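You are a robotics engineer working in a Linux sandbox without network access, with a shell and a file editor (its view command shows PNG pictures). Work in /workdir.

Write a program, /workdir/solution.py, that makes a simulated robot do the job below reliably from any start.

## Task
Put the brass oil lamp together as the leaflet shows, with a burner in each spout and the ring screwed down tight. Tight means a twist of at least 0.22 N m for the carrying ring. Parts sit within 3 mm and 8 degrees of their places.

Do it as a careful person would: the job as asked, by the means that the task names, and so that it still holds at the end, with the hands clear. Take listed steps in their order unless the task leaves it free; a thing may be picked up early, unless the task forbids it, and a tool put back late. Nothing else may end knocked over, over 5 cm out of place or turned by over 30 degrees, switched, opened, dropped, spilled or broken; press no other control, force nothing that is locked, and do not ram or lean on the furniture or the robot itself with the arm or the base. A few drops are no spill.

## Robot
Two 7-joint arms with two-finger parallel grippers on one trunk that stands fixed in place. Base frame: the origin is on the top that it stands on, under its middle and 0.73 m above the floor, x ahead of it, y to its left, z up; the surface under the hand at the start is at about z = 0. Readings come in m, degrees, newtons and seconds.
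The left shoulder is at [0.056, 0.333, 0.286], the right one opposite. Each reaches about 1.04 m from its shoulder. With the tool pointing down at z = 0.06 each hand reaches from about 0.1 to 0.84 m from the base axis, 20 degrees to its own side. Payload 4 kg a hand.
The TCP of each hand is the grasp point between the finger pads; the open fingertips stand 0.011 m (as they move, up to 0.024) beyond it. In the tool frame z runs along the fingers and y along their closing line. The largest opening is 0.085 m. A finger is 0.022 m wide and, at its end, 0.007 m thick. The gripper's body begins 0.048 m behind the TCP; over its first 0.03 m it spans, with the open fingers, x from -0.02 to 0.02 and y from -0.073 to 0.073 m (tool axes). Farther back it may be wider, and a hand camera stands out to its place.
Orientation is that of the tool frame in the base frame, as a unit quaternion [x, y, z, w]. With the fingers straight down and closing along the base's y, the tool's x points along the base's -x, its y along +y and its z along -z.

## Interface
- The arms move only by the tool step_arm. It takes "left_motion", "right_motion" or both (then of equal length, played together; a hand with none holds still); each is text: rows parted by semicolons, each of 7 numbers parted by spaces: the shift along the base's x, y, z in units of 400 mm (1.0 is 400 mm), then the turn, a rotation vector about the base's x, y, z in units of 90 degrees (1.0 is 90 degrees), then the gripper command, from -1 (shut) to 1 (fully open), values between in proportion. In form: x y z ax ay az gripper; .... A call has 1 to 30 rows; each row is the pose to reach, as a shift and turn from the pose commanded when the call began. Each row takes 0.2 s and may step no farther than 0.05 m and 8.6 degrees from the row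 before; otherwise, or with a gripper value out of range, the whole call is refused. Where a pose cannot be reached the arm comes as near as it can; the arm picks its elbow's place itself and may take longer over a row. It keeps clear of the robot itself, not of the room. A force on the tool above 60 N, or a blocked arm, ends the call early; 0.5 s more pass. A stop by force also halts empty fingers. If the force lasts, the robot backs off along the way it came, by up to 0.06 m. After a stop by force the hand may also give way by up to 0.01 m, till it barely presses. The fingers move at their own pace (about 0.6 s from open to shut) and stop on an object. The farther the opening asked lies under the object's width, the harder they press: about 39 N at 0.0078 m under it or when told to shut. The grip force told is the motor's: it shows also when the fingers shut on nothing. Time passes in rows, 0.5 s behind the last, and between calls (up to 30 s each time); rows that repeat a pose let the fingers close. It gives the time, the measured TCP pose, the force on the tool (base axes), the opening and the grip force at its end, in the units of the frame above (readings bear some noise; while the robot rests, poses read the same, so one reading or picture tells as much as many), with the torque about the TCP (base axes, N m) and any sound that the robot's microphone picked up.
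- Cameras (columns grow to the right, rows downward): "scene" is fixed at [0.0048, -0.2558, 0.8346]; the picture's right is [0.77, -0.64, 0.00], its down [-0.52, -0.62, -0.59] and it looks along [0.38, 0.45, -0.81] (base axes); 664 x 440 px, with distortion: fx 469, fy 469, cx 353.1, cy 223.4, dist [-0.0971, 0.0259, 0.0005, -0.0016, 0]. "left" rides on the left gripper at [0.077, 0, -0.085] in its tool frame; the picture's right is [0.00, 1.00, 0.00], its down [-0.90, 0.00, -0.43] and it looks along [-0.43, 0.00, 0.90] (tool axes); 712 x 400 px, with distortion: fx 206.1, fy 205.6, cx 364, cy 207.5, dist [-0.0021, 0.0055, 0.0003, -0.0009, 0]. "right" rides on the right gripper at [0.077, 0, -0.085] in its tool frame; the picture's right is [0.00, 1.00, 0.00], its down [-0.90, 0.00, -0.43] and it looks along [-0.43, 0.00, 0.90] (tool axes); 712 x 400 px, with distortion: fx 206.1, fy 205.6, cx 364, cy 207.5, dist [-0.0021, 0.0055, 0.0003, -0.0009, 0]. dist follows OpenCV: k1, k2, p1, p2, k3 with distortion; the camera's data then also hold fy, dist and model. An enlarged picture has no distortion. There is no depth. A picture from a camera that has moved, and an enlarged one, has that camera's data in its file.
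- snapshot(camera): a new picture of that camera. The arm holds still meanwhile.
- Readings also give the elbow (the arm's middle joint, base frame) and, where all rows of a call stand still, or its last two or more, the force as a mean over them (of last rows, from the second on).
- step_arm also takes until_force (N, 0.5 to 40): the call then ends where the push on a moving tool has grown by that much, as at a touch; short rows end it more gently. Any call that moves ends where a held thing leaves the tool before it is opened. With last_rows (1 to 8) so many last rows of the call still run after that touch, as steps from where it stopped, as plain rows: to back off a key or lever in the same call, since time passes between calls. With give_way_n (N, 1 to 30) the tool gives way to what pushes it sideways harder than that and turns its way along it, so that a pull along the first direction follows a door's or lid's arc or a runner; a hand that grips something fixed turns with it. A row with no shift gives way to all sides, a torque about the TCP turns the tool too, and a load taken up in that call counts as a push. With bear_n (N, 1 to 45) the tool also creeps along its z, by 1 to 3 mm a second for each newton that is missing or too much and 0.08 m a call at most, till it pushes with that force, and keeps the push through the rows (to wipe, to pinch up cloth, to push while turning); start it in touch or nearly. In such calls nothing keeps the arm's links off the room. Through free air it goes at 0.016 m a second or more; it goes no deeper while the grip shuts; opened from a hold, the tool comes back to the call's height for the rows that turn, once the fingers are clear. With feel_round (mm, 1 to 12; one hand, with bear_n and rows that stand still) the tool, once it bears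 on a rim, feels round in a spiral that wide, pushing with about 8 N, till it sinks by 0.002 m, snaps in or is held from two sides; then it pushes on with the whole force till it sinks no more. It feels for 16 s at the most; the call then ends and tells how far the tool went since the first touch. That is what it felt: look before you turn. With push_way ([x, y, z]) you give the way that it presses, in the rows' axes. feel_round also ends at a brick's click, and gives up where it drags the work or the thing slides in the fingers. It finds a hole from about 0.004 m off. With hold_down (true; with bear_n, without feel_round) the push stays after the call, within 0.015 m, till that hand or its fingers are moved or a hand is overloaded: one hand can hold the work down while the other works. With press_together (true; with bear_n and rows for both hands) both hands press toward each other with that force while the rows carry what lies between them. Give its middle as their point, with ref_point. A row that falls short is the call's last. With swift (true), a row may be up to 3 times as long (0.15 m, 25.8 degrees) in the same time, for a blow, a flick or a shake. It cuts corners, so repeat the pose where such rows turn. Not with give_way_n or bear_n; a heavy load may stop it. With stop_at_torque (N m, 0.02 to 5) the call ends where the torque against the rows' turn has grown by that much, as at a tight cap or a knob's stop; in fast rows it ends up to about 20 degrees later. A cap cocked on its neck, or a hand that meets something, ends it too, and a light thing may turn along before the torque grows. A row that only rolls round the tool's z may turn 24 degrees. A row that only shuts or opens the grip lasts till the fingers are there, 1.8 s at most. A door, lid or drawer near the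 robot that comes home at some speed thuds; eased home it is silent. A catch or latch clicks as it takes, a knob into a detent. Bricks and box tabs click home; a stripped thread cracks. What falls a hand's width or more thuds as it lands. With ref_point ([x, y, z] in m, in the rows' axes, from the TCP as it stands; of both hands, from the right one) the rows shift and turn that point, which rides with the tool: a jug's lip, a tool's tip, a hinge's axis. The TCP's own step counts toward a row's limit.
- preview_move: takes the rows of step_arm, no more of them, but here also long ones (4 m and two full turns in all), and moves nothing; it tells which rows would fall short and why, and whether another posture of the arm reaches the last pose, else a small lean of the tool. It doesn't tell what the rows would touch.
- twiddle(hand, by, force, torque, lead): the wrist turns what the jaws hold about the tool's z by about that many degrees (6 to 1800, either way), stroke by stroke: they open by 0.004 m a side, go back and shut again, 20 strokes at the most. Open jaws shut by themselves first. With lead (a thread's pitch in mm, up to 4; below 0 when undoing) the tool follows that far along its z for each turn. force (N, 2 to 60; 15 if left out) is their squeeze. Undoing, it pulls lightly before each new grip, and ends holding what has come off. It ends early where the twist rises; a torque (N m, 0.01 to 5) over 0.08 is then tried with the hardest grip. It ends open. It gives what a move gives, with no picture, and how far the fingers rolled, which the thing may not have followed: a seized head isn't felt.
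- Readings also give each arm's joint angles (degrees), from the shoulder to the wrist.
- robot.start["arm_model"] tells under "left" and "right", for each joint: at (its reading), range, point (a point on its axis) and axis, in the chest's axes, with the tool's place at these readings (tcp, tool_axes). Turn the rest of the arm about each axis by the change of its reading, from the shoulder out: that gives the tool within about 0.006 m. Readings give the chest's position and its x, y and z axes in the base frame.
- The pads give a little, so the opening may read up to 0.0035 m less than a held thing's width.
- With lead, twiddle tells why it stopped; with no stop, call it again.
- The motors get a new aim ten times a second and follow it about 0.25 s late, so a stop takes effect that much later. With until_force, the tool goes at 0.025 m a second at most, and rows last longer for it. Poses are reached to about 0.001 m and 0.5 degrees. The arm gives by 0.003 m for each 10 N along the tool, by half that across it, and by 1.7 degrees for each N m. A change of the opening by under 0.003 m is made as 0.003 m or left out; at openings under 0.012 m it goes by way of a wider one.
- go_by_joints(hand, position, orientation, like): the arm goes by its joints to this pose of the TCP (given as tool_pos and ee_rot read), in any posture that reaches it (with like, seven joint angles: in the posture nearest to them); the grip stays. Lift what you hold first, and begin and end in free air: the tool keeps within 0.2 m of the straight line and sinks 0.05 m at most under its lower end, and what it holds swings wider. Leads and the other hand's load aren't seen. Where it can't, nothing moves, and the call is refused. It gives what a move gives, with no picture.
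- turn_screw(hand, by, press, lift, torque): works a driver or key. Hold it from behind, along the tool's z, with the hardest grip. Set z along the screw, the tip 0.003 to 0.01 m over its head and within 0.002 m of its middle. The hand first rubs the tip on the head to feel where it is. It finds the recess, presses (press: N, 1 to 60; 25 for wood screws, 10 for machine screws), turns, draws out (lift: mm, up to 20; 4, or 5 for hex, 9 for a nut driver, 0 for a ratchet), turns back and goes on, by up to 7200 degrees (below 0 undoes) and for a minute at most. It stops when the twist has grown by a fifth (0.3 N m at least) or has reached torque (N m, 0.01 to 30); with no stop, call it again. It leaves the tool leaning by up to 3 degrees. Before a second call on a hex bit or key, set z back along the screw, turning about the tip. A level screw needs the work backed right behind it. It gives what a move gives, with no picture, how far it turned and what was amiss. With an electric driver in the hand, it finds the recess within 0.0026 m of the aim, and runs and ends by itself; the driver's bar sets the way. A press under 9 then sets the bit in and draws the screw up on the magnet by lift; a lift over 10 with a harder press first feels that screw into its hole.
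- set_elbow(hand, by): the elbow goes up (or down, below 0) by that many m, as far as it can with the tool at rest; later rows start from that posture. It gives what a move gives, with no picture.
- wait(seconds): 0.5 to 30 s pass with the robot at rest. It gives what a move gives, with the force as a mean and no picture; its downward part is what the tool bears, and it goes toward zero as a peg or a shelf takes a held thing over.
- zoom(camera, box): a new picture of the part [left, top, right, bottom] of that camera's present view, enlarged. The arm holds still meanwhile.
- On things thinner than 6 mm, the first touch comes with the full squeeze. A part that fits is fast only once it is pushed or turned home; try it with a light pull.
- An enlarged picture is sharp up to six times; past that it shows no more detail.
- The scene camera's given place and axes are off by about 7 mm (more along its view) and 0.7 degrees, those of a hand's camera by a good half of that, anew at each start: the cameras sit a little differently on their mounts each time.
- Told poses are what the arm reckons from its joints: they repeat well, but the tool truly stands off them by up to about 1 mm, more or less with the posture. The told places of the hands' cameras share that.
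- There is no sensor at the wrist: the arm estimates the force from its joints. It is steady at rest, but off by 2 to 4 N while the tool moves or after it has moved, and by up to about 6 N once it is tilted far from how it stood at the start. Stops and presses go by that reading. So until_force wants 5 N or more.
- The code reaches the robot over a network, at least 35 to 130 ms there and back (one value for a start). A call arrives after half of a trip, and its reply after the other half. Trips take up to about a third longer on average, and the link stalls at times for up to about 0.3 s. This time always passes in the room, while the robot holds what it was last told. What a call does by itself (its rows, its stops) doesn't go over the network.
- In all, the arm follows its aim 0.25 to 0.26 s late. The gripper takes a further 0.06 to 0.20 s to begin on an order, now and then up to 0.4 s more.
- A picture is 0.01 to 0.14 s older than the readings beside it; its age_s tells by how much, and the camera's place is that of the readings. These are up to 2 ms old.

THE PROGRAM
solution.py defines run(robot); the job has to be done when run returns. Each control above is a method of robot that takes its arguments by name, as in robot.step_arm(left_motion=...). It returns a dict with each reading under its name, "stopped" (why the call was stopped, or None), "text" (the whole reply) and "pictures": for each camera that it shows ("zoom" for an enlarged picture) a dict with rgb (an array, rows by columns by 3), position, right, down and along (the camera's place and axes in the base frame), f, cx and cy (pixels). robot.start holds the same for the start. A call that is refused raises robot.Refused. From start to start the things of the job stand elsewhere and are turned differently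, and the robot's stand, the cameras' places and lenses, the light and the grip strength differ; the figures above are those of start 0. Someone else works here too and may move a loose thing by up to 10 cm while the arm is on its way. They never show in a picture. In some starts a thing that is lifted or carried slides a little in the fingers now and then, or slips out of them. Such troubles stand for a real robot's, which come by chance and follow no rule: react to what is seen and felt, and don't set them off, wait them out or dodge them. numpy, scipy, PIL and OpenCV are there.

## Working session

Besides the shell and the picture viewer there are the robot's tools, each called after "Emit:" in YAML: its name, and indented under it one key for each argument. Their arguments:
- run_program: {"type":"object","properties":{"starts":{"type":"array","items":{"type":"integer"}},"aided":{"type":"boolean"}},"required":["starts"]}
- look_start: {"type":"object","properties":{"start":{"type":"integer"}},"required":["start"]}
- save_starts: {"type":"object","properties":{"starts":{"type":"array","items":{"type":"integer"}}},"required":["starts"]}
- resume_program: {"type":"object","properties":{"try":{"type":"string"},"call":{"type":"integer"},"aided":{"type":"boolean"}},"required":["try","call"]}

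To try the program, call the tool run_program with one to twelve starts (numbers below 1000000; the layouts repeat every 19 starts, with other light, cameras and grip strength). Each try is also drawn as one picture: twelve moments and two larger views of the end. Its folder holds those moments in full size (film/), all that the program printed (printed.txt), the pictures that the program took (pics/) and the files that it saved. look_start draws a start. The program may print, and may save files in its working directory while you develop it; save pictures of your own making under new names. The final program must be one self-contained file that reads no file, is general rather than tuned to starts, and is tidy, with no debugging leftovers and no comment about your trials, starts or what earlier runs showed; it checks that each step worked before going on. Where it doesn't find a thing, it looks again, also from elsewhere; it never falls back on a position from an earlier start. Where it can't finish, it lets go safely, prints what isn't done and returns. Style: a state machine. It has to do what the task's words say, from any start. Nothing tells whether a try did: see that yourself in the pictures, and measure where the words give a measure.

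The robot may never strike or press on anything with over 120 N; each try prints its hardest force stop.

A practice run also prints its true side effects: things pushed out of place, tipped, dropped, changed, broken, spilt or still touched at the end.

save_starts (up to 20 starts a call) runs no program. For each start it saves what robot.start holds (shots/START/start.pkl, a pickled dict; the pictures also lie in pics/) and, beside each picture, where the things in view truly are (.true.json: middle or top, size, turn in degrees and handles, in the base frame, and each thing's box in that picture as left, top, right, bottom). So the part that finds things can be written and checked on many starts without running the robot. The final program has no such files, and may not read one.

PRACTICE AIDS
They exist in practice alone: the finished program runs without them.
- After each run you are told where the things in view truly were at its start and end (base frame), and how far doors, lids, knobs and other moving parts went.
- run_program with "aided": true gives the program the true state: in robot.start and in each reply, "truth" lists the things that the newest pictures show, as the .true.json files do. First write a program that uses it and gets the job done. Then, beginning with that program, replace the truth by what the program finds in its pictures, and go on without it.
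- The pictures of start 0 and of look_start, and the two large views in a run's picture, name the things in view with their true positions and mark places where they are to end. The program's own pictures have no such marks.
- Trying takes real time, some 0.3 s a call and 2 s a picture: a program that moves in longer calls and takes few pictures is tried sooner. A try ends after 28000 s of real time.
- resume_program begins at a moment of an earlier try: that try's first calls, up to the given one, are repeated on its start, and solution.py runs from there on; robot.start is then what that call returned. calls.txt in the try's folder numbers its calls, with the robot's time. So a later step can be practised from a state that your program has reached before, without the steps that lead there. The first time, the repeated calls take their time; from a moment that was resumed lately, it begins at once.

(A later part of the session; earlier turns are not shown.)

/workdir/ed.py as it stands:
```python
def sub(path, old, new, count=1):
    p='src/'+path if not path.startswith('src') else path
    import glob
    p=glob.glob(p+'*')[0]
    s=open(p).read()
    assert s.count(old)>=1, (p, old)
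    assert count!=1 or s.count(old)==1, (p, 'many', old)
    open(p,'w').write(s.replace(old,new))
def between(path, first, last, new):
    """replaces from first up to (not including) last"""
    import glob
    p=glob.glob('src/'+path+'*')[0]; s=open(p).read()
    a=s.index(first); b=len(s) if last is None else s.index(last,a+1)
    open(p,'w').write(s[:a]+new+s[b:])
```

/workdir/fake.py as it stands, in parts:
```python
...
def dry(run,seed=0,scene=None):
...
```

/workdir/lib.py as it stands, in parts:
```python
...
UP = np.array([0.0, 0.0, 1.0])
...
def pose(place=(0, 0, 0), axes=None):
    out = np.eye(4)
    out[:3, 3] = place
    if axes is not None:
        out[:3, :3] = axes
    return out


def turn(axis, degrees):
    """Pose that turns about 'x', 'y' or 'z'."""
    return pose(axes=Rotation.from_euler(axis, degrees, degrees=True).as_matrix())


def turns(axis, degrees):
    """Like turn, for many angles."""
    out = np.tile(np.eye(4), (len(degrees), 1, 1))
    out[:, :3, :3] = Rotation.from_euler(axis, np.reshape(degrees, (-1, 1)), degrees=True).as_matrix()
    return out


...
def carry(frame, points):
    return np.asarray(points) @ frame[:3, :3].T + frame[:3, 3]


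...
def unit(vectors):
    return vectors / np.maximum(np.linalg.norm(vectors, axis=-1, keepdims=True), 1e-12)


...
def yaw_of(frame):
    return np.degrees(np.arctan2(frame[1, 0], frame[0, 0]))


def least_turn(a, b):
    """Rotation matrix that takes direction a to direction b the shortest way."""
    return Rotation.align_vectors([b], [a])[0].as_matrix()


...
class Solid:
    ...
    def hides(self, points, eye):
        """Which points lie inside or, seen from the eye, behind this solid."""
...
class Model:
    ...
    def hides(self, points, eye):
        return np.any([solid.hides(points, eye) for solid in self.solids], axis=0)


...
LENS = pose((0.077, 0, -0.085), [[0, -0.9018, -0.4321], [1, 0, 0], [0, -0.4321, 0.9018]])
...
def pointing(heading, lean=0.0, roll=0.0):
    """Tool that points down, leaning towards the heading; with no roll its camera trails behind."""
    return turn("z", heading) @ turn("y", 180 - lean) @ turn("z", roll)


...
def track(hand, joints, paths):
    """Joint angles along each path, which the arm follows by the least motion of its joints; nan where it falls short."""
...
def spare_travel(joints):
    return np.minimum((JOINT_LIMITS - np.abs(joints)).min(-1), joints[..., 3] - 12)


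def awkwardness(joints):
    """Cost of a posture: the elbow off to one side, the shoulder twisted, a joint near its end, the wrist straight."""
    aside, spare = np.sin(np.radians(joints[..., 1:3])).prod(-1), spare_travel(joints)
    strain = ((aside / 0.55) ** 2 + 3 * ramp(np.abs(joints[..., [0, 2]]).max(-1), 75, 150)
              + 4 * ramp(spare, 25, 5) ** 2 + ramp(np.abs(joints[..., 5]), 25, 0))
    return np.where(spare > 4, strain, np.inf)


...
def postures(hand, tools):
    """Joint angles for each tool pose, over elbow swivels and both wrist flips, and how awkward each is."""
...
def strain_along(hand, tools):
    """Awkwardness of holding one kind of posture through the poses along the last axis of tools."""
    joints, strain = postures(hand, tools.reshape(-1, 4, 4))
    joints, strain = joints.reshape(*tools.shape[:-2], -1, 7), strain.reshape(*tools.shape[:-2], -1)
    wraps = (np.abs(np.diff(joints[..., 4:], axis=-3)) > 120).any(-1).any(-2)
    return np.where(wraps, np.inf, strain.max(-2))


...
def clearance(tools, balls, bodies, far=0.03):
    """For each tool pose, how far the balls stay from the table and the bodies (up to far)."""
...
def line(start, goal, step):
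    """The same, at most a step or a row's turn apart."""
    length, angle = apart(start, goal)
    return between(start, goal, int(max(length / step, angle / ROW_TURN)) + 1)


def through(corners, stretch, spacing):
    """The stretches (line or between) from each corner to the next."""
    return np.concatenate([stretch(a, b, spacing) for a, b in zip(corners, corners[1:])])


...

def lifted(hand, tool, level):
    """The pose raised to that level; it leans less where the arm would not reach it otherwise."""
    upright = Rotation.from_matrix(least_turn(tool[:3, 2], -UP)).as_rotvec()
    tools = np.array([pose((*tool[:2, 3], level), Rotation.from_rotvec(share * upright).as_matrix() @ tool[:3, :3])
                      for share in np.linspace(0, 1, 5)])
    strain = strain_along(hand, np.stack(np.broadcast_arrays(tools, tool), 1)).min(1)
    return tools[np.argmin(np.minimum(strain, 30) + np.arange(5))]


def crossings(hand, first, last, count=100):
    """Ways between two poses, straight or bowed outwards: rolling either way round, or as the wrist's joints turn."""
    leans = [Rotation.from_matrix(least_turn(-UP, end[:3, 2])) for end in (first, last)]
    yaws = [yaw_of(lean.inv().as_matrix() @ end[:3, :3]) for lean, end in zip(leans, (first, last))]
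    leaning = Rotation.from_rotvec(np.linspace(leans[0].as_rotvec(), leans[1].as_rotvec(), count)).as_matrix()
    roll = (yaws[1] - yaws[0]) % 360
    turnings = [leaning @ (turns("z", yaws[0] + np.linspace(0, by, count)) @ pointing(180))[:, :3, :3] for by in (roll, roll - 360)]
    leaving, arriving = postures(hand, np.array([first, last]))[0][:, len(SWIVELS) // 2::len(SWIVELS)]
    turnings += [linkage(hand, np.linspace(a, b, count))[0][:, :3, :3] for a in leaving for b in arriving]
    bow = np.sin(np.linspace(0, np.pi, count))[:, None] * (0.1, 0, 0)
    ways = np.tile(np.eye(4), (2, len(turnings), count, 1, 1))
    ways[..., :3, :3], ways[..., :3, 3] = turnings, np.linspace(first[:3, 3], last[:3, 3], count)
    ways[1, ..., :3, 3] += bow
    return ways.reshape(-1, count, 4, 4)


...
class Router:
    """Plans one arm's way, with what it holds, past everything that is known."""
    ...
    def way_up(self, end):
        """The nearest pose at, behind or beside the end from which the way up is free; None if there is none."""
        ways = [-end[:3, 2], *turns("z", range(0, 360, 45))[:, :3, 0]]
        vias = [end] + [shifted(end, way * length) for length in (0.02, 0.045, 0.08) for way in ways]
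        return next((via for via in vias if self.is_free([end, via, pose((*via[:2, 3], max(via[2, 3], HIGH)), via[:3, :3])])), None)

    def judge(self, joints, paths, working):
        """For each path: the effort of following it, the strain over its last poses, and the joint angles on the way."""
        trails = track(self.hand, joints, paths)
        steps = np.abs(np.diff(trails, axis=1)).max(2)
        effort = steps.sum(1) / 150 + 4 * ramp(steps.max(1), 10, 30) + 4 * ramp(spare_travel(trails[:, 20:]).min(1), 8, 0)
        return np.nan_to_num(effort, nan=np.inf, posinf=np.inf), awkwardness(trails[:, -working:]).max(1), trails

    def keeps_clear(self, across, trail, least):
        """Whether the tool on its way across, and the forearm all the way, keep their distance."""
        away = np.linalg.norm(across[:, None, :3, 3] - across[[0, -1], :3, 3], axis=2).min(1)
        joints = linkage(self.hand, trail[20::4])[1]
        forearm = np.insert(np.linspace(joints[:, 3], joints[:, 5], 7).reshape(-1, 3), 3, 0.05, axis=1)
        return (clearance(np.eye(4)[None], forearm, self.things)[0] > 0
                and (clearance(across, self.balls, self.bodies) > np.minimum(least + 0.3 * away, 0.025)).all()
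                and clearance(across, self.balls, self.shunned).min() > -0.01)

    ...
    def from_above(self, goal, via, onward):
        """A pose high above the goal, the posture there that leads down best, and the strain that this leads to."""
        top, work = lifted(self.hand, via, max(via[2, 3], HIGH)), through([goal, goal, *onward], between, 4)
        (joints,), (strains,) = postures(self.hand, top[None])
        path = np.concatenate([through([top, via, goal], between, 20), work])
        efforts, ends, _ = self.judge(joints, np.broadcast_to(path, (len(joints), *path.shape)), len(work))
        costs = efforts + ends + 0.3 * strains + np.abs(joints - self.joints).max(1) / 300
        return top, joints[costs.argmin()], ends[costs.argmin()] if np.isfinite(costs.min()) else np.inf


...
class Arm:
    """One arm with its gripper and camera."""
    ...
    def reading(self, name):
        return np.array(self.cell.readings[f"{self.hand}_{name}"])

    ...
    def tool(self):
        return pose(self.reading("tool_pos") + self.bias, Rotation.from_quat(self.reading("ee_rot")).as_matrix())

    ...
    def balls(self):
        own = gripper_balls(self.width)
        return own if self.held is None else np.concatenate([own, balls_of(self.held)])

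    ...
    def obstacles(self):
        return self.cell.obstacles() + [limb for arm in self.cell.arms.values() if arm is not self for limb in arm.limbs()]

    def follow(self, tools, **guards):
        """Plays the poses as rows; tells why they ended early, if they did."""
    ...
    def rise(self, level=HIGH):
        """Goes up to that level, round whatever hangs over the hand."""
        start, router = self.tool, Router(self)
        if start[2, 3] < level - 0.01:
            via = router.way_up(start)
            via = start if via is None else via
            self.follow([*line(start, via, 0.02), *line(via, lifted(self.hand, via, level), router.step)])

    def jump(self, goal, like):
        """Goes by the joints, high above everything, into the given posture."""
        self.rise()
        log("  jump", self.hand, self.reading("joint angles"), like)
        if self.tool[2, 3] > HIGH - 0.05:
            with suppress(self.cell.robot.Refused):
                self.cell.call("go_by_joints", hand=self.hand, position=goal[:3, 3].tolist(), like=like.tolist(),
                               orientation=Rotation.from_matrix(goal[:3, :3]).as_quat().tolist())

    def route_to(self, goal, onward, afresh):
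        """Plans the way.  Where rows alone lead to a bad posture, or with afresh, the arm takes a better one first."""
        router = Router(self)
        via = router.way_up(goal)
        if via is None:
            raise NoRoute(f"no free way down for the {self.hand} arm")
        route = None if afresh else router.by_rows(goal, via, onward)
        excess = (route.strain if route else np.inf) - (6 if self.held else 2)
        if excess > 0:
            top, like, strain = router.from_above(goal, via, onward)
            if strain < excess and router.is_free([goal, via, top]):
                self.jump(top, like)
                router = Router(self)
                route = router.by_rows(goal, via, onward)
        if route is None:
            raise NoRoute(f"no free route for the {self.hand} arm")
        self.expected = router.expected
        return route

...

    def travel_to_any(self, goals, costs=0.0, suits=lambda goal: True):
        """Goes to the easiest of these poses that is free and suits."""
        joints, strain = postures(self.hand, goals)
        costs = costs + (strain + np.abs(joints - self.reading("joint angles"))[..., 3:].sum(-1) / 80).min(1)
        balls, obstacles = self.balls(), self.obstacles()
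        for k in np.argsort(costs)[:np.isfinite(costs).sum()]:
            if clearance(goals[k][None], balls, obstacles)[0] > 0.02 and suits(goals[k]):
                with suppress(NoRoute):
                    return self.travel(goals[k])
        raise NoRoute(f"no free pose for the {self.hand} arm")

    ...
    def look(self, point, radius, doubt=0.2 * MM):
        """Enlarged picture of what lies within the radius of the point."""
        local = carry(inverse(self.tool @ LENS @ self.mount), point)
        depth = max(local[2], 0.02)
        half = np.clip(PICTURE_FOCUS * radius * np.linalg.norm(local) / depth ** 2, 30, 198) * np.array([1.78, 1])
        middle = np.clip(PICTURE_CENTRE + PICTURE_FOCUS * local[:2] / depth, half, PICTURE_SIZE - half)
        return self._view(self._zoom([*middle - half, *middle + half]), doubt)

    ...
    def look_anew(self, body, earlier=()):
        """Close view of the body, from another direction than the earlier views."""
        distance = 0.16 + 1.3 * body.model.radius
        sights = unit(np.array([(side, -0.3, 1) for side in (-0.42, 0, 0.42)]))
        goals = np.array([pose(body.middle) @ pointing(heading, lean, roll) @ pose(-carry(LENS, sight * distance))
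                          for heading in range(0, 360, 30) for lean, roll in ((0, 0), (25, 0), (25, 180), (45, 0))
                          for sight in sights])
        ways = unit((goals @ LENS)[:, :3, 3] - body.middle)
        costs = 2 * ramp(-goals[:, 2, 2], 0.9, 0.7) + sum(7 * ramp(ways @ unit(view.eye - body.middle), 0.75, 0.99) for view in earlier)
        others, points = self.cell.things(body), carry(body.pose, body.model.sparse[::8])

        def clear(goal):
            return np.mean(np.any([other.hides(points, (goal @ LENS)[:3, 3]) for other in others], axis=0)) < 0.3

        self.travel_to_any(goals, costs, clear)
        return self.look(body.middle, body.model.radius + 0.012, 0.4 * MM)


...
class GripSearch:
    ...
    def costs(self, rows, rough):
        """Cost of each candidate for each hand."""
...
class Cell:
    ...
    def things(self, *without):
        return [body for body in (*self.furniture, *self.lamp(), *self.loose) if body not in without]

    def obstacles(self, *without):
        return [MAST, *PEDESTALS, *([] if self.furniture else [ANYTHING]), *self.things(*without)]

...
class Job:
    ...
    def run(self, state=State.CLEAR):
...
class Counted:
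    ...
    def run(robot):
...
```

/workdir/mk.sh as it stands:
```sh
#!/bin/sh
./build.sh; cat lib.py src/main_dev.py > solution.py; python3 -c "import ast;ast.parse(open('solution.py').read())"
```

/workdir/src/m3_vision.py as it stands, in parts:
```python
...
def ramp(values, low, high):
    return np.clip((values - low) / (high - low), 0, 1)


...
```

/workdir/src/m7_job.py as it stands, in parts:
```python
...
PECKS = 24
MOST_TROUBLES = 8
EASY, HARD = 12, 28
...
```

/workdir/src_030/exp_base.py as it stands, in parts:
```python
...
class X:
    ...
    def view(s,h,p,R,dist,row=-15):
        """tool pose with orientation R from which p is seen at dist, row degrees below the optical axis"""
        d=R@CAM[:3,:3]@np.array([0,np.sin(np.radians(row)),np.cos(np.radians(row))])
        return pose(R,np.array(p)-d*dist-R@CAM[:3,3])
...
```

```bash
cd /workdir && cat > t14.py <<'EOF'
from fake import *
orig=Router.judge;last={}
def judge(s,joints,paths,working):
    r=orig(s,joints,paths,working);last['r']=r;return r
Router.judge=judge
rt=Arm.route_to
def route_to(s,goal,onward,afresh):
    r=rt(s,goal,onward,afresh)
    tr=track(s.hand,s.reading('joint angles'),through([s.tool,s.tool]+r.across+r.down,between,3)[None])[0]
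    if np.isnan(tr[3:]).any():
        trails=last['r'][2];k=np.nanargmin(np.abs(trails[:,140]-s.expected).sum(1))
        print(trails[k][::6].round(),file=sys.stderr);print(np.flatnonzero(np.isnan(trails[k][:,0])),np.flatnonzero(np.isnan(tr[:,0])),file=sys.stderr);os._exit(0)
    return r
Arm.route_to=route_to
dry('030_start3')
EOF
OMP_NUM_THREADS=1 python3 t14.py
```

```text
[[  86.   31.   30.  127.  -39.   28. -121.]
 [  86.   31.   30.  127.  -39.   28. -121.]
 [  95.   23.   42.  122.  -26.   41. -133.]
 [ 108.    8.   51.  106.   -9.   66. -151.]
 [ 105.    9.   52.  101.  -11.   74. -153.]
 [  99.   13.   54.   99.  -17.   80. -153.]
 [  92.   16.   56.   97.  -22.   86. -154.]
 [  86.   20.   57.   96.  -26.   92. -155.]
 [  79.   22.   59.   96.  -31.   97. -157.]
 [  72.   25.   59.   97.  -34.  101. -158.]
 [  66.   28.   60.   98.  -38.  105. -160.]
 [  59.   30.   61.  100.  -41.  109. -161.]
 [  53.   32.   62.  102.  -43.  112. -163.]
 [  46.   35.   62.  105.  -46.  115. -164.]
 [  40.   37.   62.  109.  -48.  117. -165.]
 [  32.   37.   60.  113.  -49.  117. -167.]
 [  24.   38.   56.  117.  -51.  117. -170.]
 [  16.   39.   54.  121.  -52.  117. -171.]
 [   9.   40.   51.  126.  -53.  117. -172.]
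 [   1.   42.   49.  132.  -54.  117. -172.]
 [  -6.   46.   46.  137.  -55.  117. -168.]
 [ -10.   60.   40.  136.  -58.  112. -156.]
 [ -11.   66.   37.  135.  -61.  110. -152.]
 [ -11.   66.   37.  135.  -61.  110. -152.]
 [ -12.   68.   36.  134.  -61.  110. -151.]]
[] [81 82 83 84 85 86 87 88 89 90 91 92 93 94 95 96]
```

```bash
cd /workdir && cat > /tmp/e3.py <<'EOF'
from ed import *
between('m4','def lifted(','def crossings(','''def righted(tool, level):
    """The pose raised to that level, leaning less and less."""
    upright = Rotation.from_matrix(least_turn(tool[:3, 2], -UP)).as_rotvec()
    return np.array([pose((*tool[:2, 3], level), Rotation.from_rotvec(share * upright).as_matrix() @ tool[:3, :3])
                     for share in np.linspace(0, 1, 5)])


def lifted(hand, tool, level):
    """The pose raised to that level; it leans less where the arm would strain otherwise."""
    tools = righted(tool, level)
    strain = strain_along(hand, np.stack(np.broadcast_arrays(tools, tool), 1)).min(1)
    return tools[np.argmin(np.minimum(strain, 30) + np.arange(5) / 2)]


''')
between('m4','    """Ways between two poses, straight','    leaving, arriving = postures','''    """Ways between two poses, straight or bowed outwards: rolling either way round, or as the wrist's joints turn."""
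    leans = [Rotation.from_matrix(least_turn(-UP, end[:3, 2])) for end in (first, last)]
    yaws = [yaw_of(lean.inv().as_matrix() @ end[:3, :3]) for lean, end in zip(leans, (first, last))]
    leaning, roll = np.linspace(leans[0].as_rotvec(), leans[1].as_rotvec(), count), (yaws[1] - yaws[0]) % 360
    midway = np.sin(np.linspace(0, np.pi, count))[:, None]
    turnings = [Rotation.from_rotvec(leaning * (1 - droop * midway)).as_matrix()
                @ (turns("z", yaws[0] + np.linspace(0, by, count)) @ pointing(180))[:, :3, :3]
                for by in (roll, roll - 360) for droop in (0, 0.8)]
''')
sub('m4','''    bow = np.sin(np.linspace(0, np.pi, count))[:, None] * (0.1, 0, 0)
''','')
sub('m4','ways[1, ..., :3, 3] += bow','ways[1, ..., :3, 3] += midway * (0.1, 0, 0)')
between('m4','    def judge(self','    def keeps_clear(','''    def judge(self, joints, paths, working):
        """For each path: the joints' travel, the strain on the way and over its last poses, and the joint angles."""
        trails = track(self.hand, joints, paths)
        steps = np.abs(np.diff(trails, axis=1)).max(2)
        risks = 6 * ramp(steps.max(1), 10, 30) + 9 * ramp(spare_travel(trails[:, 20:]).min(1), 10, 0)
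        strains = np.where(np.isnan(risks), np.inf, risks + awkwardness(trails[:, -working:]).max(1))
        return np.nansum(steps, axis=1) / 150, strains, trails

''')
sub('m4','ends[costs.argmin()] if np.isfinite(costs.min()) else np.inf','ends[costs.argmin()]')
between('m4','        start, router = self.tool, Router(self)\n','    def jump(','''        for upright in (False, True):
            start, router = self.tool, Router(self)
            if start[2, 3] < level - 0.01:
                via = router.way_up(start)
                via = start if via is None else via
                top = righted(via, level)[-1] if upright else lifted(self.hand, via, level)
                self.follow([*line(start, via, 0.02), *line(via, top, router.step)])

''')
sub('m4','(6 if self.held else 2)','(5 if self.held else 0.8 if len(onward) else 2)')
EOF
PYTHONPATH=$PYTHONPATH:/workdir python3 /tmp/e3.py; ./mk.sh; export OMP_NUM_THREADS=1; (python3 fake.py 030_start3 030_start1 030_start6 030_start7 029_start15 029_start4 > /tmp/f1.txt 2>&1 &  python3 fake.py 030_start8 030_start10 030_start11 029_start9 030_start3:1 > /tmp/f2.txt 2>&1; wait); cat /tmp/f1.txt /tmp/f2.txt
```

```text
030_start3 0 45s real 508s sim 8 {'carry rows': 581, 'top': 352, 'jump': 1} []
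030_start1 0 13s real 327s sim 2 {'jump': 2, 'carry rows': 111, 'top': 282} ['choose: no free pose for the right arm', 'choose: no free pose for the right arm', 'choose: no free pose for the right arm', 'choose: no free pose for the right arm', 'choose: no free pose for the right arm', 'choose: no free pose for the right arm', 'choose: no free pose for the right arm', 'choose: no free pose for the right arm']
030_start6 0 58s real 487s sim 8 {'carry rows': 482, 'top': 353} []
030_start7 0 40s real 473s sim 8 {'jump': 2, 'carry rows': 507, 'top': 312} []
029_start15 0 31s real 487s sim 8 {'carry rows': 497, 'top': 420, 'jump': 3, 'jump held': 1} []
029_start4 0 34s real 467s sim 8 {'carry rows': 482, 'top': 321, 'jump': 2} []
030_start8 0 101s real 519s sim 8 {'jump': 2, 'carry rows': 527, 'top': 313} []
030_start10 0 34s real 509s sim 8 {'carry rows': 500, 'top': 354, 'jump': 2} []
030_start11 0 60s real 465s sim 8 {'carry rows': 458, 'top': 313, 'jump': 1} []
029_start9 0 122s real 541s sim 8 {'carry rows': 569, 'top': 355, 'jump': 2} []
030_start3 1 40s real 538s sim 8 {'carry rows': 557, 'top': 420, 'jump': 4, 'jump held': 1} []
```

```bash
cd /workdir && grep -v "  grip\|at grip\|shut" /tmp/dry_030_start1_0.txt | sed 's/  */ /g' | cut -c1-150 | grep -B8 -m1 "TROUBLE"; cat > t14.py <<'EOF'
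from fake import *
tta=Arm.travel_to_any
def any_(s,goals,costs=0.0,suits=None):
    try: return tta(s,goals,costs,suits)
    except NoRoute:
        st=postures(s.hand,goals)[1].min(1);cl=clearance(goals,s.balls(),s.obstacles())
        print(s.tool,s.cell.active.hand,goals[0][:3,3],np.isfinite(st).sum(),(cl>0.02).sum(),(np.isfinite(st)&(cl>0.02)).sum(),sum(suits(g) for g in goals),file=sys.stderr)
        for b in s.cell.things(): print(b.model.name,b.middle*1e3,file=sys.stderr)
        os._exit(0)
Arm.travel_to_any=any_
dry('030_start1')
EOF
OMP_NUM_THREADS=1 python3 t14.py
```

```text
 122.2 48 0 seat cost 0.8 [ 353.44 -140.74 102.18]
 127.3 48 0 travel left 20 0 0.1 [ 38. 27. -8. 84. 152. -61. -100.] miss 0 None
 128.6 48 0 == INSERT
 136.4 48 0 == RELEASE
 139.8 48 0 seated font 1.00 [0. 0. 0.] 0.0 deg
 139.8 48 0 == CHOOSE
 141.5 49 0 jump left [ 34.76 22.18 -7.24 65.56 154.58 -82.94 -107.68] [-50.06 8.33 0.04 76.71 -0.01 94.95 5.1 ]
 149.8 49 0 travel left 1 0 0.0 [-50. 8. 0. 84. -0. 88. 5.] miss 0 None
 149.8 49 0 TROUBLE no free pose for the right arm[[ 0.71 -0.71  0.    0.3 ]
 [-0.71 -0.71  0.   -0.62]
 [ 0.   -0.   -1.    0.38]
 [ 0.    0.    0.    1.  ]] right [ 0.39 -0.24  0.11] 102 92 68 0
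leaflet [ 605.41 -150.59  136.42]
burner board [ 383.26 -361.21   13.82]
pegged board [382.8   58.72  12.18]
foot [ 353.45 -140.73  113.18]
font [ 353.44 -140.74  125.18]
shade holder [ 371.22 -493.56   24.25]
dome [478.13 159.72  27.72]
ring [ 439.11 -342.07   25.67]
burner [ 340. -308.   23.]
burner [ 285. -308.   23.]
burner [ 340. -360.   23.]
burner [ 167. -327.   17.]
```

```bash
cd /workdir && cat > /tmp/e4.py <<'EOF'
from ed import *
between('m4','        ways = unit((goals @ LENS)[:, :3, 3] - body.middle)','        return self.look(body.middle, body.model.radius + 0.012','''        eyes, points = (goals @ LENS)[:, :3, 3], carry(body.pose, body.model.sparse)
        hidden = [np.any([other.hides(eyes, point) for other in self.cell.obstacles(body)], axis=0)
                  for point in points[::1 + len(points) // 12]]
        alike = sum(ramp(unit(eyes - body.middle) @ unit(view.eye - body.middle), 0.75, 0.99) for view in earlier)
        self.travel_to_any(goals, 2 * ramp(-goals[:, 2, 2], 0.9, 0.7) + 7 * alike + 15 * np.mean(hidden, axis=0))
''')
sub('m4','''    def travel_to_any(self, goals, costs=0.0, suits=lambda goal: True):
        """Goes to the easiest of these poses that is free and suits."""''','''    def travel_to_any(self, goals, costs):
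        """Goes to the cheapest and easiest of these poses that is free."""''')
sub('m4',' > 0.02 and suits(goals[k]):',' > 0.02:')
EOF
PYTHONPATH=$PYTHONPATH:/workdir python3 /tmp/e4.py; ./mk.sh; export OMP_NUM_THREADS=1; (python3 fake.py 030_start1  > /tmp/f1.txt 2>&1 &  python3 fake.py 030_start7:2 > /tmp/f2.txt 2>&1; wait); cat /tmp/f1.txt /tmp/f2.txt; sed -i 's/^MOST_TROUBLES = 8/MOST_TROUBLES = 6/' src/m7_job.py; ./mk.sh
```

```text
030_start1 0 25s real 497s sim 8 {'jump': 4, 'carry rows': 464, 'top': 316} []
030_start7 2 41s real 537s sim 8 {'jump': 6, 'carry rows': 515, 'top': 420, 'jump held': 1} []
```

Emit:
run_program:
  starts: [1,2,3,7,10,11,12,17]
  aided: true

```text
start 1: the program ran to its end; ended at 998 s after 548 calls; force stops 0; side effects: none; picture: runs/033_start1/film.png
truly, at the start (base frame, m): lamp foot middle [0.355, -0.141, 0.111], turned -131.0 degrees; lamp font middle [0.352, 0.16, 0.025], turned -166.0 degrees; wick burner middle [0.285, -0.308, 0.023], turned -90.0 degrees; wick burner middle [0.167, -0.327, 0.017], turned 121.0 degrees; wick burner middle [0.34, -0.308, 0.023], turned -90.0 degrees; wick burner middle [0.34, -0.36, 0.023], turned -90.0 degrees; font dome middle [0.479, 0.161, 0.028], turned 121.0 degrees; shade holder middle [0.373, -0.491, 0.024], turned 162.0 degrees; carrying ring middle [0.441, -0.341, 0.024], turned 129.0 degrees; lamp leaflet middle [0.606, -0.15, 0.133], turned -90.0 degrees; pegged board middle [0.385, 0.06, 0.013], turned -90.0 degrees; burner board middle [0.385, -0.36, 0.013], turned -90.0 degrees
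truly, at the end (base frame, m): lamp foot middle [0.355, -0.141, 0.111], turned -131.0 degrees; lamp font middle [0.355, -0.141, 0.123], turned -149.0 degrees; wick burner middle [0.411, -0.107, 0.141], turned -103.0 degrees; wick burner middle [0.39, -0.197, 0.141], turned 48.0 degrees; wick burner middle [0.32, -0.085, 0.141], turned -41.0 degrees; wick burner middle [0.298, -0.176, 0.141], turned -65.0 degrees; font dome middle [0.356, -0.14, 0.166], turned 27.0 degrees; shade holder middle [0.356, -0.141, 0.21], turned -148.0 degrees; carrying ring middle [0.355, -0.141, 0.241], turned -37.0 degrees
end t=997 mounted=8 tight=True troubles=['clear: no free route for the left arm']

start 2: the program ran to its end; ended at 1455 s after 759 calls; force stops 0; side effects: none; picture: runs/033_start2/film.png
truly, at the start (base frame, m): lamp foot middle [0.348, -0.068, 0.111], turned -5.0 degrees; lamp font middle [0.288, 0.137, 0.039], turned 75.0 degrees; wick burner middle [0.283, -0.15, 0.008], turned -180.0 degrees; wick burner middle [0.19, -0.251, 0.017], turned 168.0 degrees; wick burner middle [0.356, -0.152, 0.008], turned 2.0 degrees; wick burner middle [0.309, -0.393, 0.017], turned -163.0 degrees; font dome middle [0.427, 0.192, 0.036], turned 150.0 degrees; shade holder middle [0.434, -0.334, 0.04], turned -103.0 degrees; carrying ring middle [0.312, -0.233, 0.024], turned 25.0 degrees; lamp leaflet middle [0.604, -0.042, 0.133], turned -89.0 degrees; burner board middle [0.387, -0.257, 0.013], turned -89.0 degrees; pegged board middle [0.378, 0.163, 0.013], turned -89.0 degrees
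truly, at the end (base frame, m): lamp foot middle [0.348, -0.068, 0.111], turned -5.0 degrees; lamp font middle [0.347, -0.068, 0.123], turned 105.0 degrees; wick burner middle [0.41, -0.052, 0.141], turned -22.0 degrees; wick burner middle [0.363, -0.132, 0.141], turned 89.0 degrees; wick burner middle [0.283, -0.086, 0.141], turned -53.0 degrees; wick burner middle [0.33, -0.005, 0.141], turned -97.0 degrees; font dome middle [0.347, -0.068, 0.166], turned 161.0 degrees; shade holder middle [0.347, -0.068, 0.21], turned -75.0 degrees; carrying ring middle [0.348, -0.068, 0.241], turned -23.0 degrees
end t=1454 mounted=8 tight=True troubles=['pick: no free route for the left arm', 'pick: no free route for the left arm', 'pick: no free route for the left arm', 'set_down: the burner had to be put down']

start 3: the program ran to its end; ended at 1094 s after 603 calls; force stops 0; side effects: none; picture: runs/033_start3/film.png
truly, at the start (base frame, m): lamp foot middle [0.337, 0.121, 0.111], turned -79.0 degrees; lamp font middle [0.249, 0.415, 0.025], turned -160.0 degrees; wick burner middle [0.335, -0.001, 0.008], turned -178.0 degrees; wick burner middle [0.171, -0.128, 0.017], turned -118.0 degrees; wick burner middle [0.213, 0.008, 0.008], turned 11.0 degrees; wick burner middle [0.29, -0.11, 0.023], turned -90.0 degrees; font dome middle [0.453, 0.447, 0.016], turned -154.0 degrees; shade holder middle [0.372, -0.147, 0.04], turned 59.0 degrees; carrying ring middle [0.283, -0.203, 0.017], turned -168.0 degrees; pegged board middle [0.335, 0.31, 0.013], turned -90.0 degrees; lamp leaflet middle [0.556, 0.1, 0.133], turned -90.0 degrees; burner board middle [0.335, -0.11, 0.013], turned -90.0 degrees
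truly, at the end (base frame, m): lamp foot middle [0.337, 0.121, 0.111], turned -79.0 degrees; lamp font middle [0.337, 0.121, 0.123], turned -172.0 degrees; wick burner middle [0.402, 0.13, 0.141], turned 79.0 degrees; wick burner middle [0.346, 0.056, 0.141], turned 141.0 degrees; wick burner middle [0.327, 0.186, 0.141], turned 71.0 degrees; wick burner middle [0.271, 0.112, 0.141], turned -100.0 degrees; font dome middle [0.337, 0.122, 0.166], turned -145.0 degrees; shade holder middle [0.337, 0.121, 0.21], turned 9.0 degrees; carrying ring middle [0.337, 0.121, 0.241], turned -19.0 degrees
end t=1094 mounted=8 tight=True troubles=['aim: a part slipped out of the left hand', 'set_down: the ring had to be put down', 'pick: a part slipped out of the right hand']

start 7: the program ran to its end; ended at 1353 s after 779 calls; force stops 0; side effects: none; picture: runs/033_start7/film.png
truly, at the start (base frame, m): lamp foot middle [0.36, -0.168, 0.111], turned -168.0 degrees; lamp font middle [0.271, 0.069, 0.039], turned -7.0 degrees; wick burner middle [0.285, -0.308, 0.023], turned -90.0 degrees; wick burner middle [0.136, -0.363, 0.017], turned -3.0 degrees; wick burner middle [0.379, -0.272, 0.017], turned 32.0 degrees; wick burner middle [0.308, -0.497, 0.017], turned 72.0 degrees; font dome middle [0.565, 0.145, 0.016], turned -71.0 degrees; shade holder middle [0.429, -0.432, 0.04], turned 138.0 degrees; carrying ring middle [0.309, -0.375, 0.024], turned -88.0 degrees; lamp leaflet middle [0.606, -0.15, 0.133], turned -90.0 degrees; burner board middle [0.385, -0.36, 0.013], turned -90.0 degrees; pegged board middle [0.385, 0.06, 0.013], turned -90.0 degrees
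truly, at the end (base frame, m): lamp foot middle [0.361, -0.167, 0.111], turned -168.0 degrees; lamp font middle [0.361, -0.167, 0.123], turned -21.0 degrees; wick burner middle [0.386, -0.105, 0.141], turned -76.0 degrees; wick burner middle [0.3, -0.143, 0.141], turned 142.0 degrees; wick burner middle [0.338, -0.229, 0.141], turned 52.0 degrees; wick burner middle [0.423, -0.191, 0.141], turned 169.0 degrees; font dome middle [0.361, -0.167, 0.166], turned 123.0 degrees; shade holder middle [0.361, -0.168, 0.21], turned -111.0 degrees; carrying ring middle [0.361, -0.167, 0.241], turned -41.0 degrees
end t=1352 mounted=8 tight=True troubles=['set_down: the burner had to be put down', 'insert: the shade holder stuck above its seat']

start 10: the program ran to its end; ended at 1840 s after 1033 calls; force stops 0; side effects: none; picture: runs/033_start10/film.png
truly, at the start (base frame, m): lamp foot middle [0.405, -0.082, 0.111], turned -88.0 degrees; lamp font middle [0.322, 0.132, 0.039], turned -32.0 degrees; wick burner middle [0.285, -0.208, 0.023], turned -90.0 degrees; wick burner middle [0.18, -0.307, 0.017], turned 128.0 degrees; wick burner middle [0.235, -0.185, 0.008], turned -89.0 degrees; wick burner middle [0.34, -0.26, 0.023], turned -90.0 degrees; font dome middle [0.521, 0.256, 0.028], turned -180.0 degrees; shade holder middle [0.445, -0.26, 0.04], turned -90.0 degrees; carrying ring middle [0.361, -0.349, 0.015], turned -106.0 degrees; lamp leaflet middle [0.606, -0.05, 0.133], turned -90.0 degrees; burner board middle [0.385, -0.26, 0.013], turned -90.0 degrees; pegged board middle [0.385, 0.16, 0.013], turned -90.0 degrees
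truly, at the end (base frame, m): lamp foot middle [0.41, -0.073, 0.111], turned -121.0 degrees; lamp font middle [0.41, -0.073, 0.123], turned -29.0 degrees; wick burner middle [0.349, -0.169, 0.008], turned 104.0 degrees; wick burner middle [0.384, 0.008, 0.008], turned -173.0 degrees; wick burner middle [0.473, -0.042, 0.008], turned -157.0 degrees; wick burner middle [0.378, -0.13, 0.141], turned -134.0 degrees; font dome middle [0.41, -0.072, 0.166], turned 49.0 degrees; shade holder middle [0.41, -0.072, 0.21], turned 152.0 degrees; carrying ring middle [0.41, -0.073, 0.241], turned 77.0 degrees
end t=1839 mounted=5 tight=True troubles=['aim: a part slipped out of the left hand', 'insert: the shade holder stuck above its seat', 'insert: the ring stuck above its seat', 'check: a burner is not on the lamp; a burner is not on the lamp; a burner is not on the lamp', 'plan: no way to grip the burner', 'aim: a part slipped out of the right hand']

start 11: the program ran to its end; ended at 949 s after 529 calls; force stops 0; side effects: none; picture: runs/033_start11/film.png
truly, at the start (base frame, m): lamp foot middle [0.404, 0.143, 0.111], turned -20.0 degrees; lamp font middle [0.297, 0.419, 0.039], turned 71.0 degrees; wick burner middle [0.251, 0.021, 0.017], turned 139.0 degrees; wick burner middle [0.185, -0.024, 0.017], turned -45.0 degrees; wick burner middle [0.32, 0.062, 0.008], turned -171.0 degrees; wick burner middle [0.3, -0.201, 0.017], turned 51.0 degrees; font dome middle [0.45, 0.319, 0.036], turned -23.0 degrees; shade holder middle [0.405, -0.035, 0.04], turned 79.0 degrees; carrying ring middle [0.435, -0.171, 0.008], turned -149.0 degrees; burner board middle [0.385, -0.06, 0.013], turned -90.0 degrees; lamp leaflet middle [0.606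, 0.15, 0.133], turned -90.0 degrees; pegged board middle [0.385, 0.36, 0.013], turned -90.0 degrees
truly, at the end (base frame, m): lamp foot middle [0.405, 0.144, 0.111], turned -20.0 degrees; lamp font middle [0.404, 0.143, 0.123], turned 76.0 degrees; wick burner middle [0.388, 0.08, 0.141], turned 179.0 degrees; wick burner middle [0.42, 0.208, 0.141], turned 18.0 degrees; wick burner middle [0.34, 0.159, 0.141], turned 90.0 degrees; wick burner middle [0.468, 0.128, 0.141], turned 25.0 degrees; font dome middle [0.405, 0.144, 0.166], turned -91.0 degrees; shade holder middle [0.405, 0.144, 0.21], turned 76.0 degrees; carrying ring middle [0.405, 0.144, 0.241], turned -17.0 degrees
end t=949 mounted=8 tight=True troubles=['pick: the dome is not where it was']

start 12: the program ran to its end; ended at 1116 s after 583 calls; force stops 0; side effects: none; picture: runs/033_start12/film.png
truly, at the start (base frame, m): lamp foot middle [0.397, 0.125, 0.111], turned 12.0 degrees; lamp font middle [0.337, 0.358, 0.039], turned 108.0 degrees; wick burner middle [0.293, 0.002, 0.008], turned 12.0 degrees; wick burner middle [0.205, -0.174, 0.017], turned 19.0 degrees; wick burner middle [0.34, -0.058, 0.023], turned -90.0 degrees; wick burner middle [0.34, -0.11, 0.023], turned -90.0 degrees; font dome middle [0.47, 0.31, 0.036], turned -90.0 degrees; shade holder middle [0.419, -0.212, 0.029], turned -28.0 degrees; carrying ring middle [0.305, -0.248, 0.008], turned -40.0 degrees; pegged board middle [0.385, 0.31, 0.013], turned -90.0 degrees; lamp leaflet middle [0.606, 0.1, 0.133], turned -90.0 degrees; burner board middle [0.385, -0.11, 0.013], turned -90.0 degrees
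truly, at the end (base frame, m): lamp foot middle [0.397, 0.126, 0.111], turned 13.0 degrees; lamp font middle [0.397, 0.126, 0.123], turned 112.0 degrees; wick burner middle [0.423, 0.065, 0.141], turned 6.0 degrees; wick burner middle [0.459, 0.151, 0.141], turned 63.0 degrees; wick burner middle [0.373, 0.187, 0.141], turned -64.0 degrees; wick burner middle [0.336, 0.1, 0.141], turned -103.0 degrees; font dome middle [0.397, 0.126, 0.166], turned -122.0 degrees; shade holder middle [0.397, 0.125, 0.21], turned 113.0 degrees; carrying ring middle [0.305, -0.248, 0.008], turned -40.0 degrees
end t=1116 mounted=7 tight=False troubles=['pick: no free route for the left arm', 'pick: no free route for the left arm', 'pick: no free route for the left arm', 'pick: no free route for the left arm', 'pick: no free route for the left arm', 'pick: no free route for the left arm']

start 17: the program ran to its end; ended at 1044 s after 522 calls; force stops 0; side effects: none; picture: runs/033_start17/film.png
truly, at the start (base frame, m): lamp foot middle [0.392, -0.071, 0.111], turned 17.0 degrees; lamp font middle [0.334, 0.188, 0.039], turned -88.0 degrees; wick burner middle [0.216, -0.193, 0.008], turned 90.0 degrees; wick burner middle [0.198, -0.314, 0.017], turned 152.0 degrees; wick burner middle [0.341, -0.211, 0.023], turned -89.0 degrees; wick burner middle [0.35, -0.363, 0.017], turned -149.0 degrees; font dome middle [0.486, 0.224, 0.036], turned -22.0 degrees; shade holder middle [0.409, -0.365, 0.031], turned 82.0 degrees; carrying ring middle [0.298, -0.367, 0.008], turned -84.0 degrees; lamp leaflet middle [0.604, -0.048, 0.133], turned -89.0 degrees; burner board middle [0.386, -0.262, 0.013], turned -89.0 degrees; pegged board middle [0.378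, 0.158, 0.013], turned -89.0 degrees
truly, at the end (base frame, m): lamp foot middle [0.393, -0.071, 0.111], turned 17.0 degrees; lamp font middle [0.392, -0.071, 0.123], turned -67.0 degrees; wick burner middle [0.366, -0.011, 0.141], turned 97.0 degrees; wick burner middle [0.331, -0.097, 0.141], turned -103.0 degrees; wick burner middle [0.418, -0.132, 0.141], turned -70.0 degrees; wick burner middle [0.453, -0.046, 0.141], turned -63.0 degrees; font dome middle [0.392, -0.071, 0.166], turned -35.0 degrees; shade holder middle [0.392, -0.071, 0.21], turned 113.0 degrees; carrying ring middle [0.393, -0.071, 0.241], turned 149.0 degrees
end t=1044 mounted=8 tight=True troubles=[]
```

```bash
cd /workdir
grep -h "  travel" runs/033*/log.txt | sed 's/.*miss \([0-9]*\) \(.*\)/\1 \2/' | awk '{b=($1<5?"<5":$1<10?"<10":$1<20?"<20":$1<45?"<45":">45"); c[b" "$2]++} END{for(k in c) print k,c[k]}' | sort; grep -c "  jump" runs/033*/log.txt; grep -h doubt runs/033*/log.txt | wc -l;  grep -h doubt runs/033*/log.txt | awk '{print $NF}' | sort -n | head -5 | xargs; W=170 ./lg 033_start12 'refit|found|lower' | sed -n '/ring/,$p' | grep -B14 -m2 TROUBLE | tail -24; W=170 ./lg 033_start1/ 'xx' 2>/dev/null | head; head -8 runs/033_start1/log.txt
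```

```text
<10 None 24
<20 None 9
<45 None 3
<5 None 720
>45 None 1
runs/033_start1/log.txt:5
runs/033_start10/log.txt:5
runs/033_start11/log.txt:1
runs/033_start12/log.txt:3
runs/033_start17/log.txt:7
runs/033_start2/log.txt:7
runs/033_start3/log.txt:2
runs/033_start7/log.txt:18
13
0.61 0.66 0.98 1.00 1.00
 645.9 919 388 grip ring 19 cost 4.6 right gap [2.78 4.18] [-110. 0. 4. 1. 354. 162.] cover 0.85
 645.9 920 388 grip ring 19 cost 4.6 right gap [2.78 4.22] [109. 1. 4. 1. 104. 149.] cover 0.86
 645.9 922 388 grip ring 19 cost 4.7 right gap [2.7 3.75] [-111. 0. 4. 1. 354. 286.] cover 0.86
 645.9 923 388 grip ring 19 cost 4.7 right gap [2.74 3.66] [-111. 1. 4. -1. -24. 89.] cover 0.87
 645.9 924 388 plan ring False left 12.6 [160. -20. 0.] 0
 645.9 924 388 == PICK
 678.8 942 389 travel right 9 0 0.0 [-23. 9. 34. 85. -5. 88. 11.] miss 1 None
 680.2 943 390 TROUBLE no free route for the left arm
--
 728.5 1009 426 grip ring 19 cost 71.2 right gap [0.14 4.59] [-38. 0. 2. 5. 32. 452.] cover 0.42
 728.5 1010 426 grip ring 19 cost 65.8 right gap [1.02 6. ] [-36. 0. 2. 7. 320. 57.] cover 0.27
 728.5 1010 426 grip ring 19 cost 71.6 right gap [0.11 4.83] [ 36. 1. 3. 6. 140. 240.] cover 0.45
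 728.5 1012 426 grip ring 43 cost 4.0 right gap [4.16 2.89] [124. 1. 3. -8. 169. 106.] cover 0.60
 728.5 1012 426 grip ring 43 cost 3.9 right gap [3.73 2.45] [120. 0. 3. 7. 169. 92.] cover 0.63
 728.5 1013 426 grip ring 43 cost 4.1 right gap [4.01 2.73] [125. 1. 3. -8. 212. -74.] cover 0.62
 728.5 1014 426 grip ring 43 cost 3.9 right gap [3.71 2.44] [-121. 1. 3. 8. 285. 214.] cover 0.64
 728.5 1015 426 grip ring 19 cost 4.6 right gap [2.76 3.97] [-113. 0. 4. 1. 37. 225.] cover 0.80
 728.5 1016 426 grip ring 19 cost 4.7 right gap [2.65 3.68] [110. 1. 5. 1. 265. 188.] cover 0.90
 728.5 1017 426 grip ring 19 cost 4.6 right gap [2.73 3.58] [-112. 0. 4. 1. 343. 219.] cover 0.84
 728.5 1018 426 grip ring 19 cost 4.6 right gap [2.76 3.95] [110. 1. 4. 1. 177. 88.] cover 0.86
 728.5 1019 426 plan ring False left 12.3 [160. -20. 0.] 0
 728.5 1019 426 == PICK
 761.1 1037 427 travel right 9 0 0.0 [-30. 8. 25. 85. -4. 87. 10.] miss 1 None
 762.0 1038 428 TROUBLE no free route for the left arm
   0.0    0   0 == CLEAR
   8.6    5   4   travel right 17 0 0.0 [-25.   9.  31.  85.  -4.  88.  11.] miss 1 None
  10.8    7   6   jump left [ 40.4  55.6   3.9   5.3  -3.7 118.6 140. ] [-50.06   8.33   0.04  76.71  -0.01  94.95   5.1 ]
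  10.8    7   6 TROUBLE no free route for the left arm
  10.8    7   6 == RECOVER
  10.8    7   6 == CLEAR
  14.6   10   9   travel right 1 0 0.0 [-25.   9.  31.  85.  -4.  88.  11.] miss 1 None
  16.9   13  11   jump left [ 40.4  54.5   3.9   6.   -3.6 118.5 140.1] [-50.06   8.33   0.04  76.71  -0.01  94.95   5.1 ]
```

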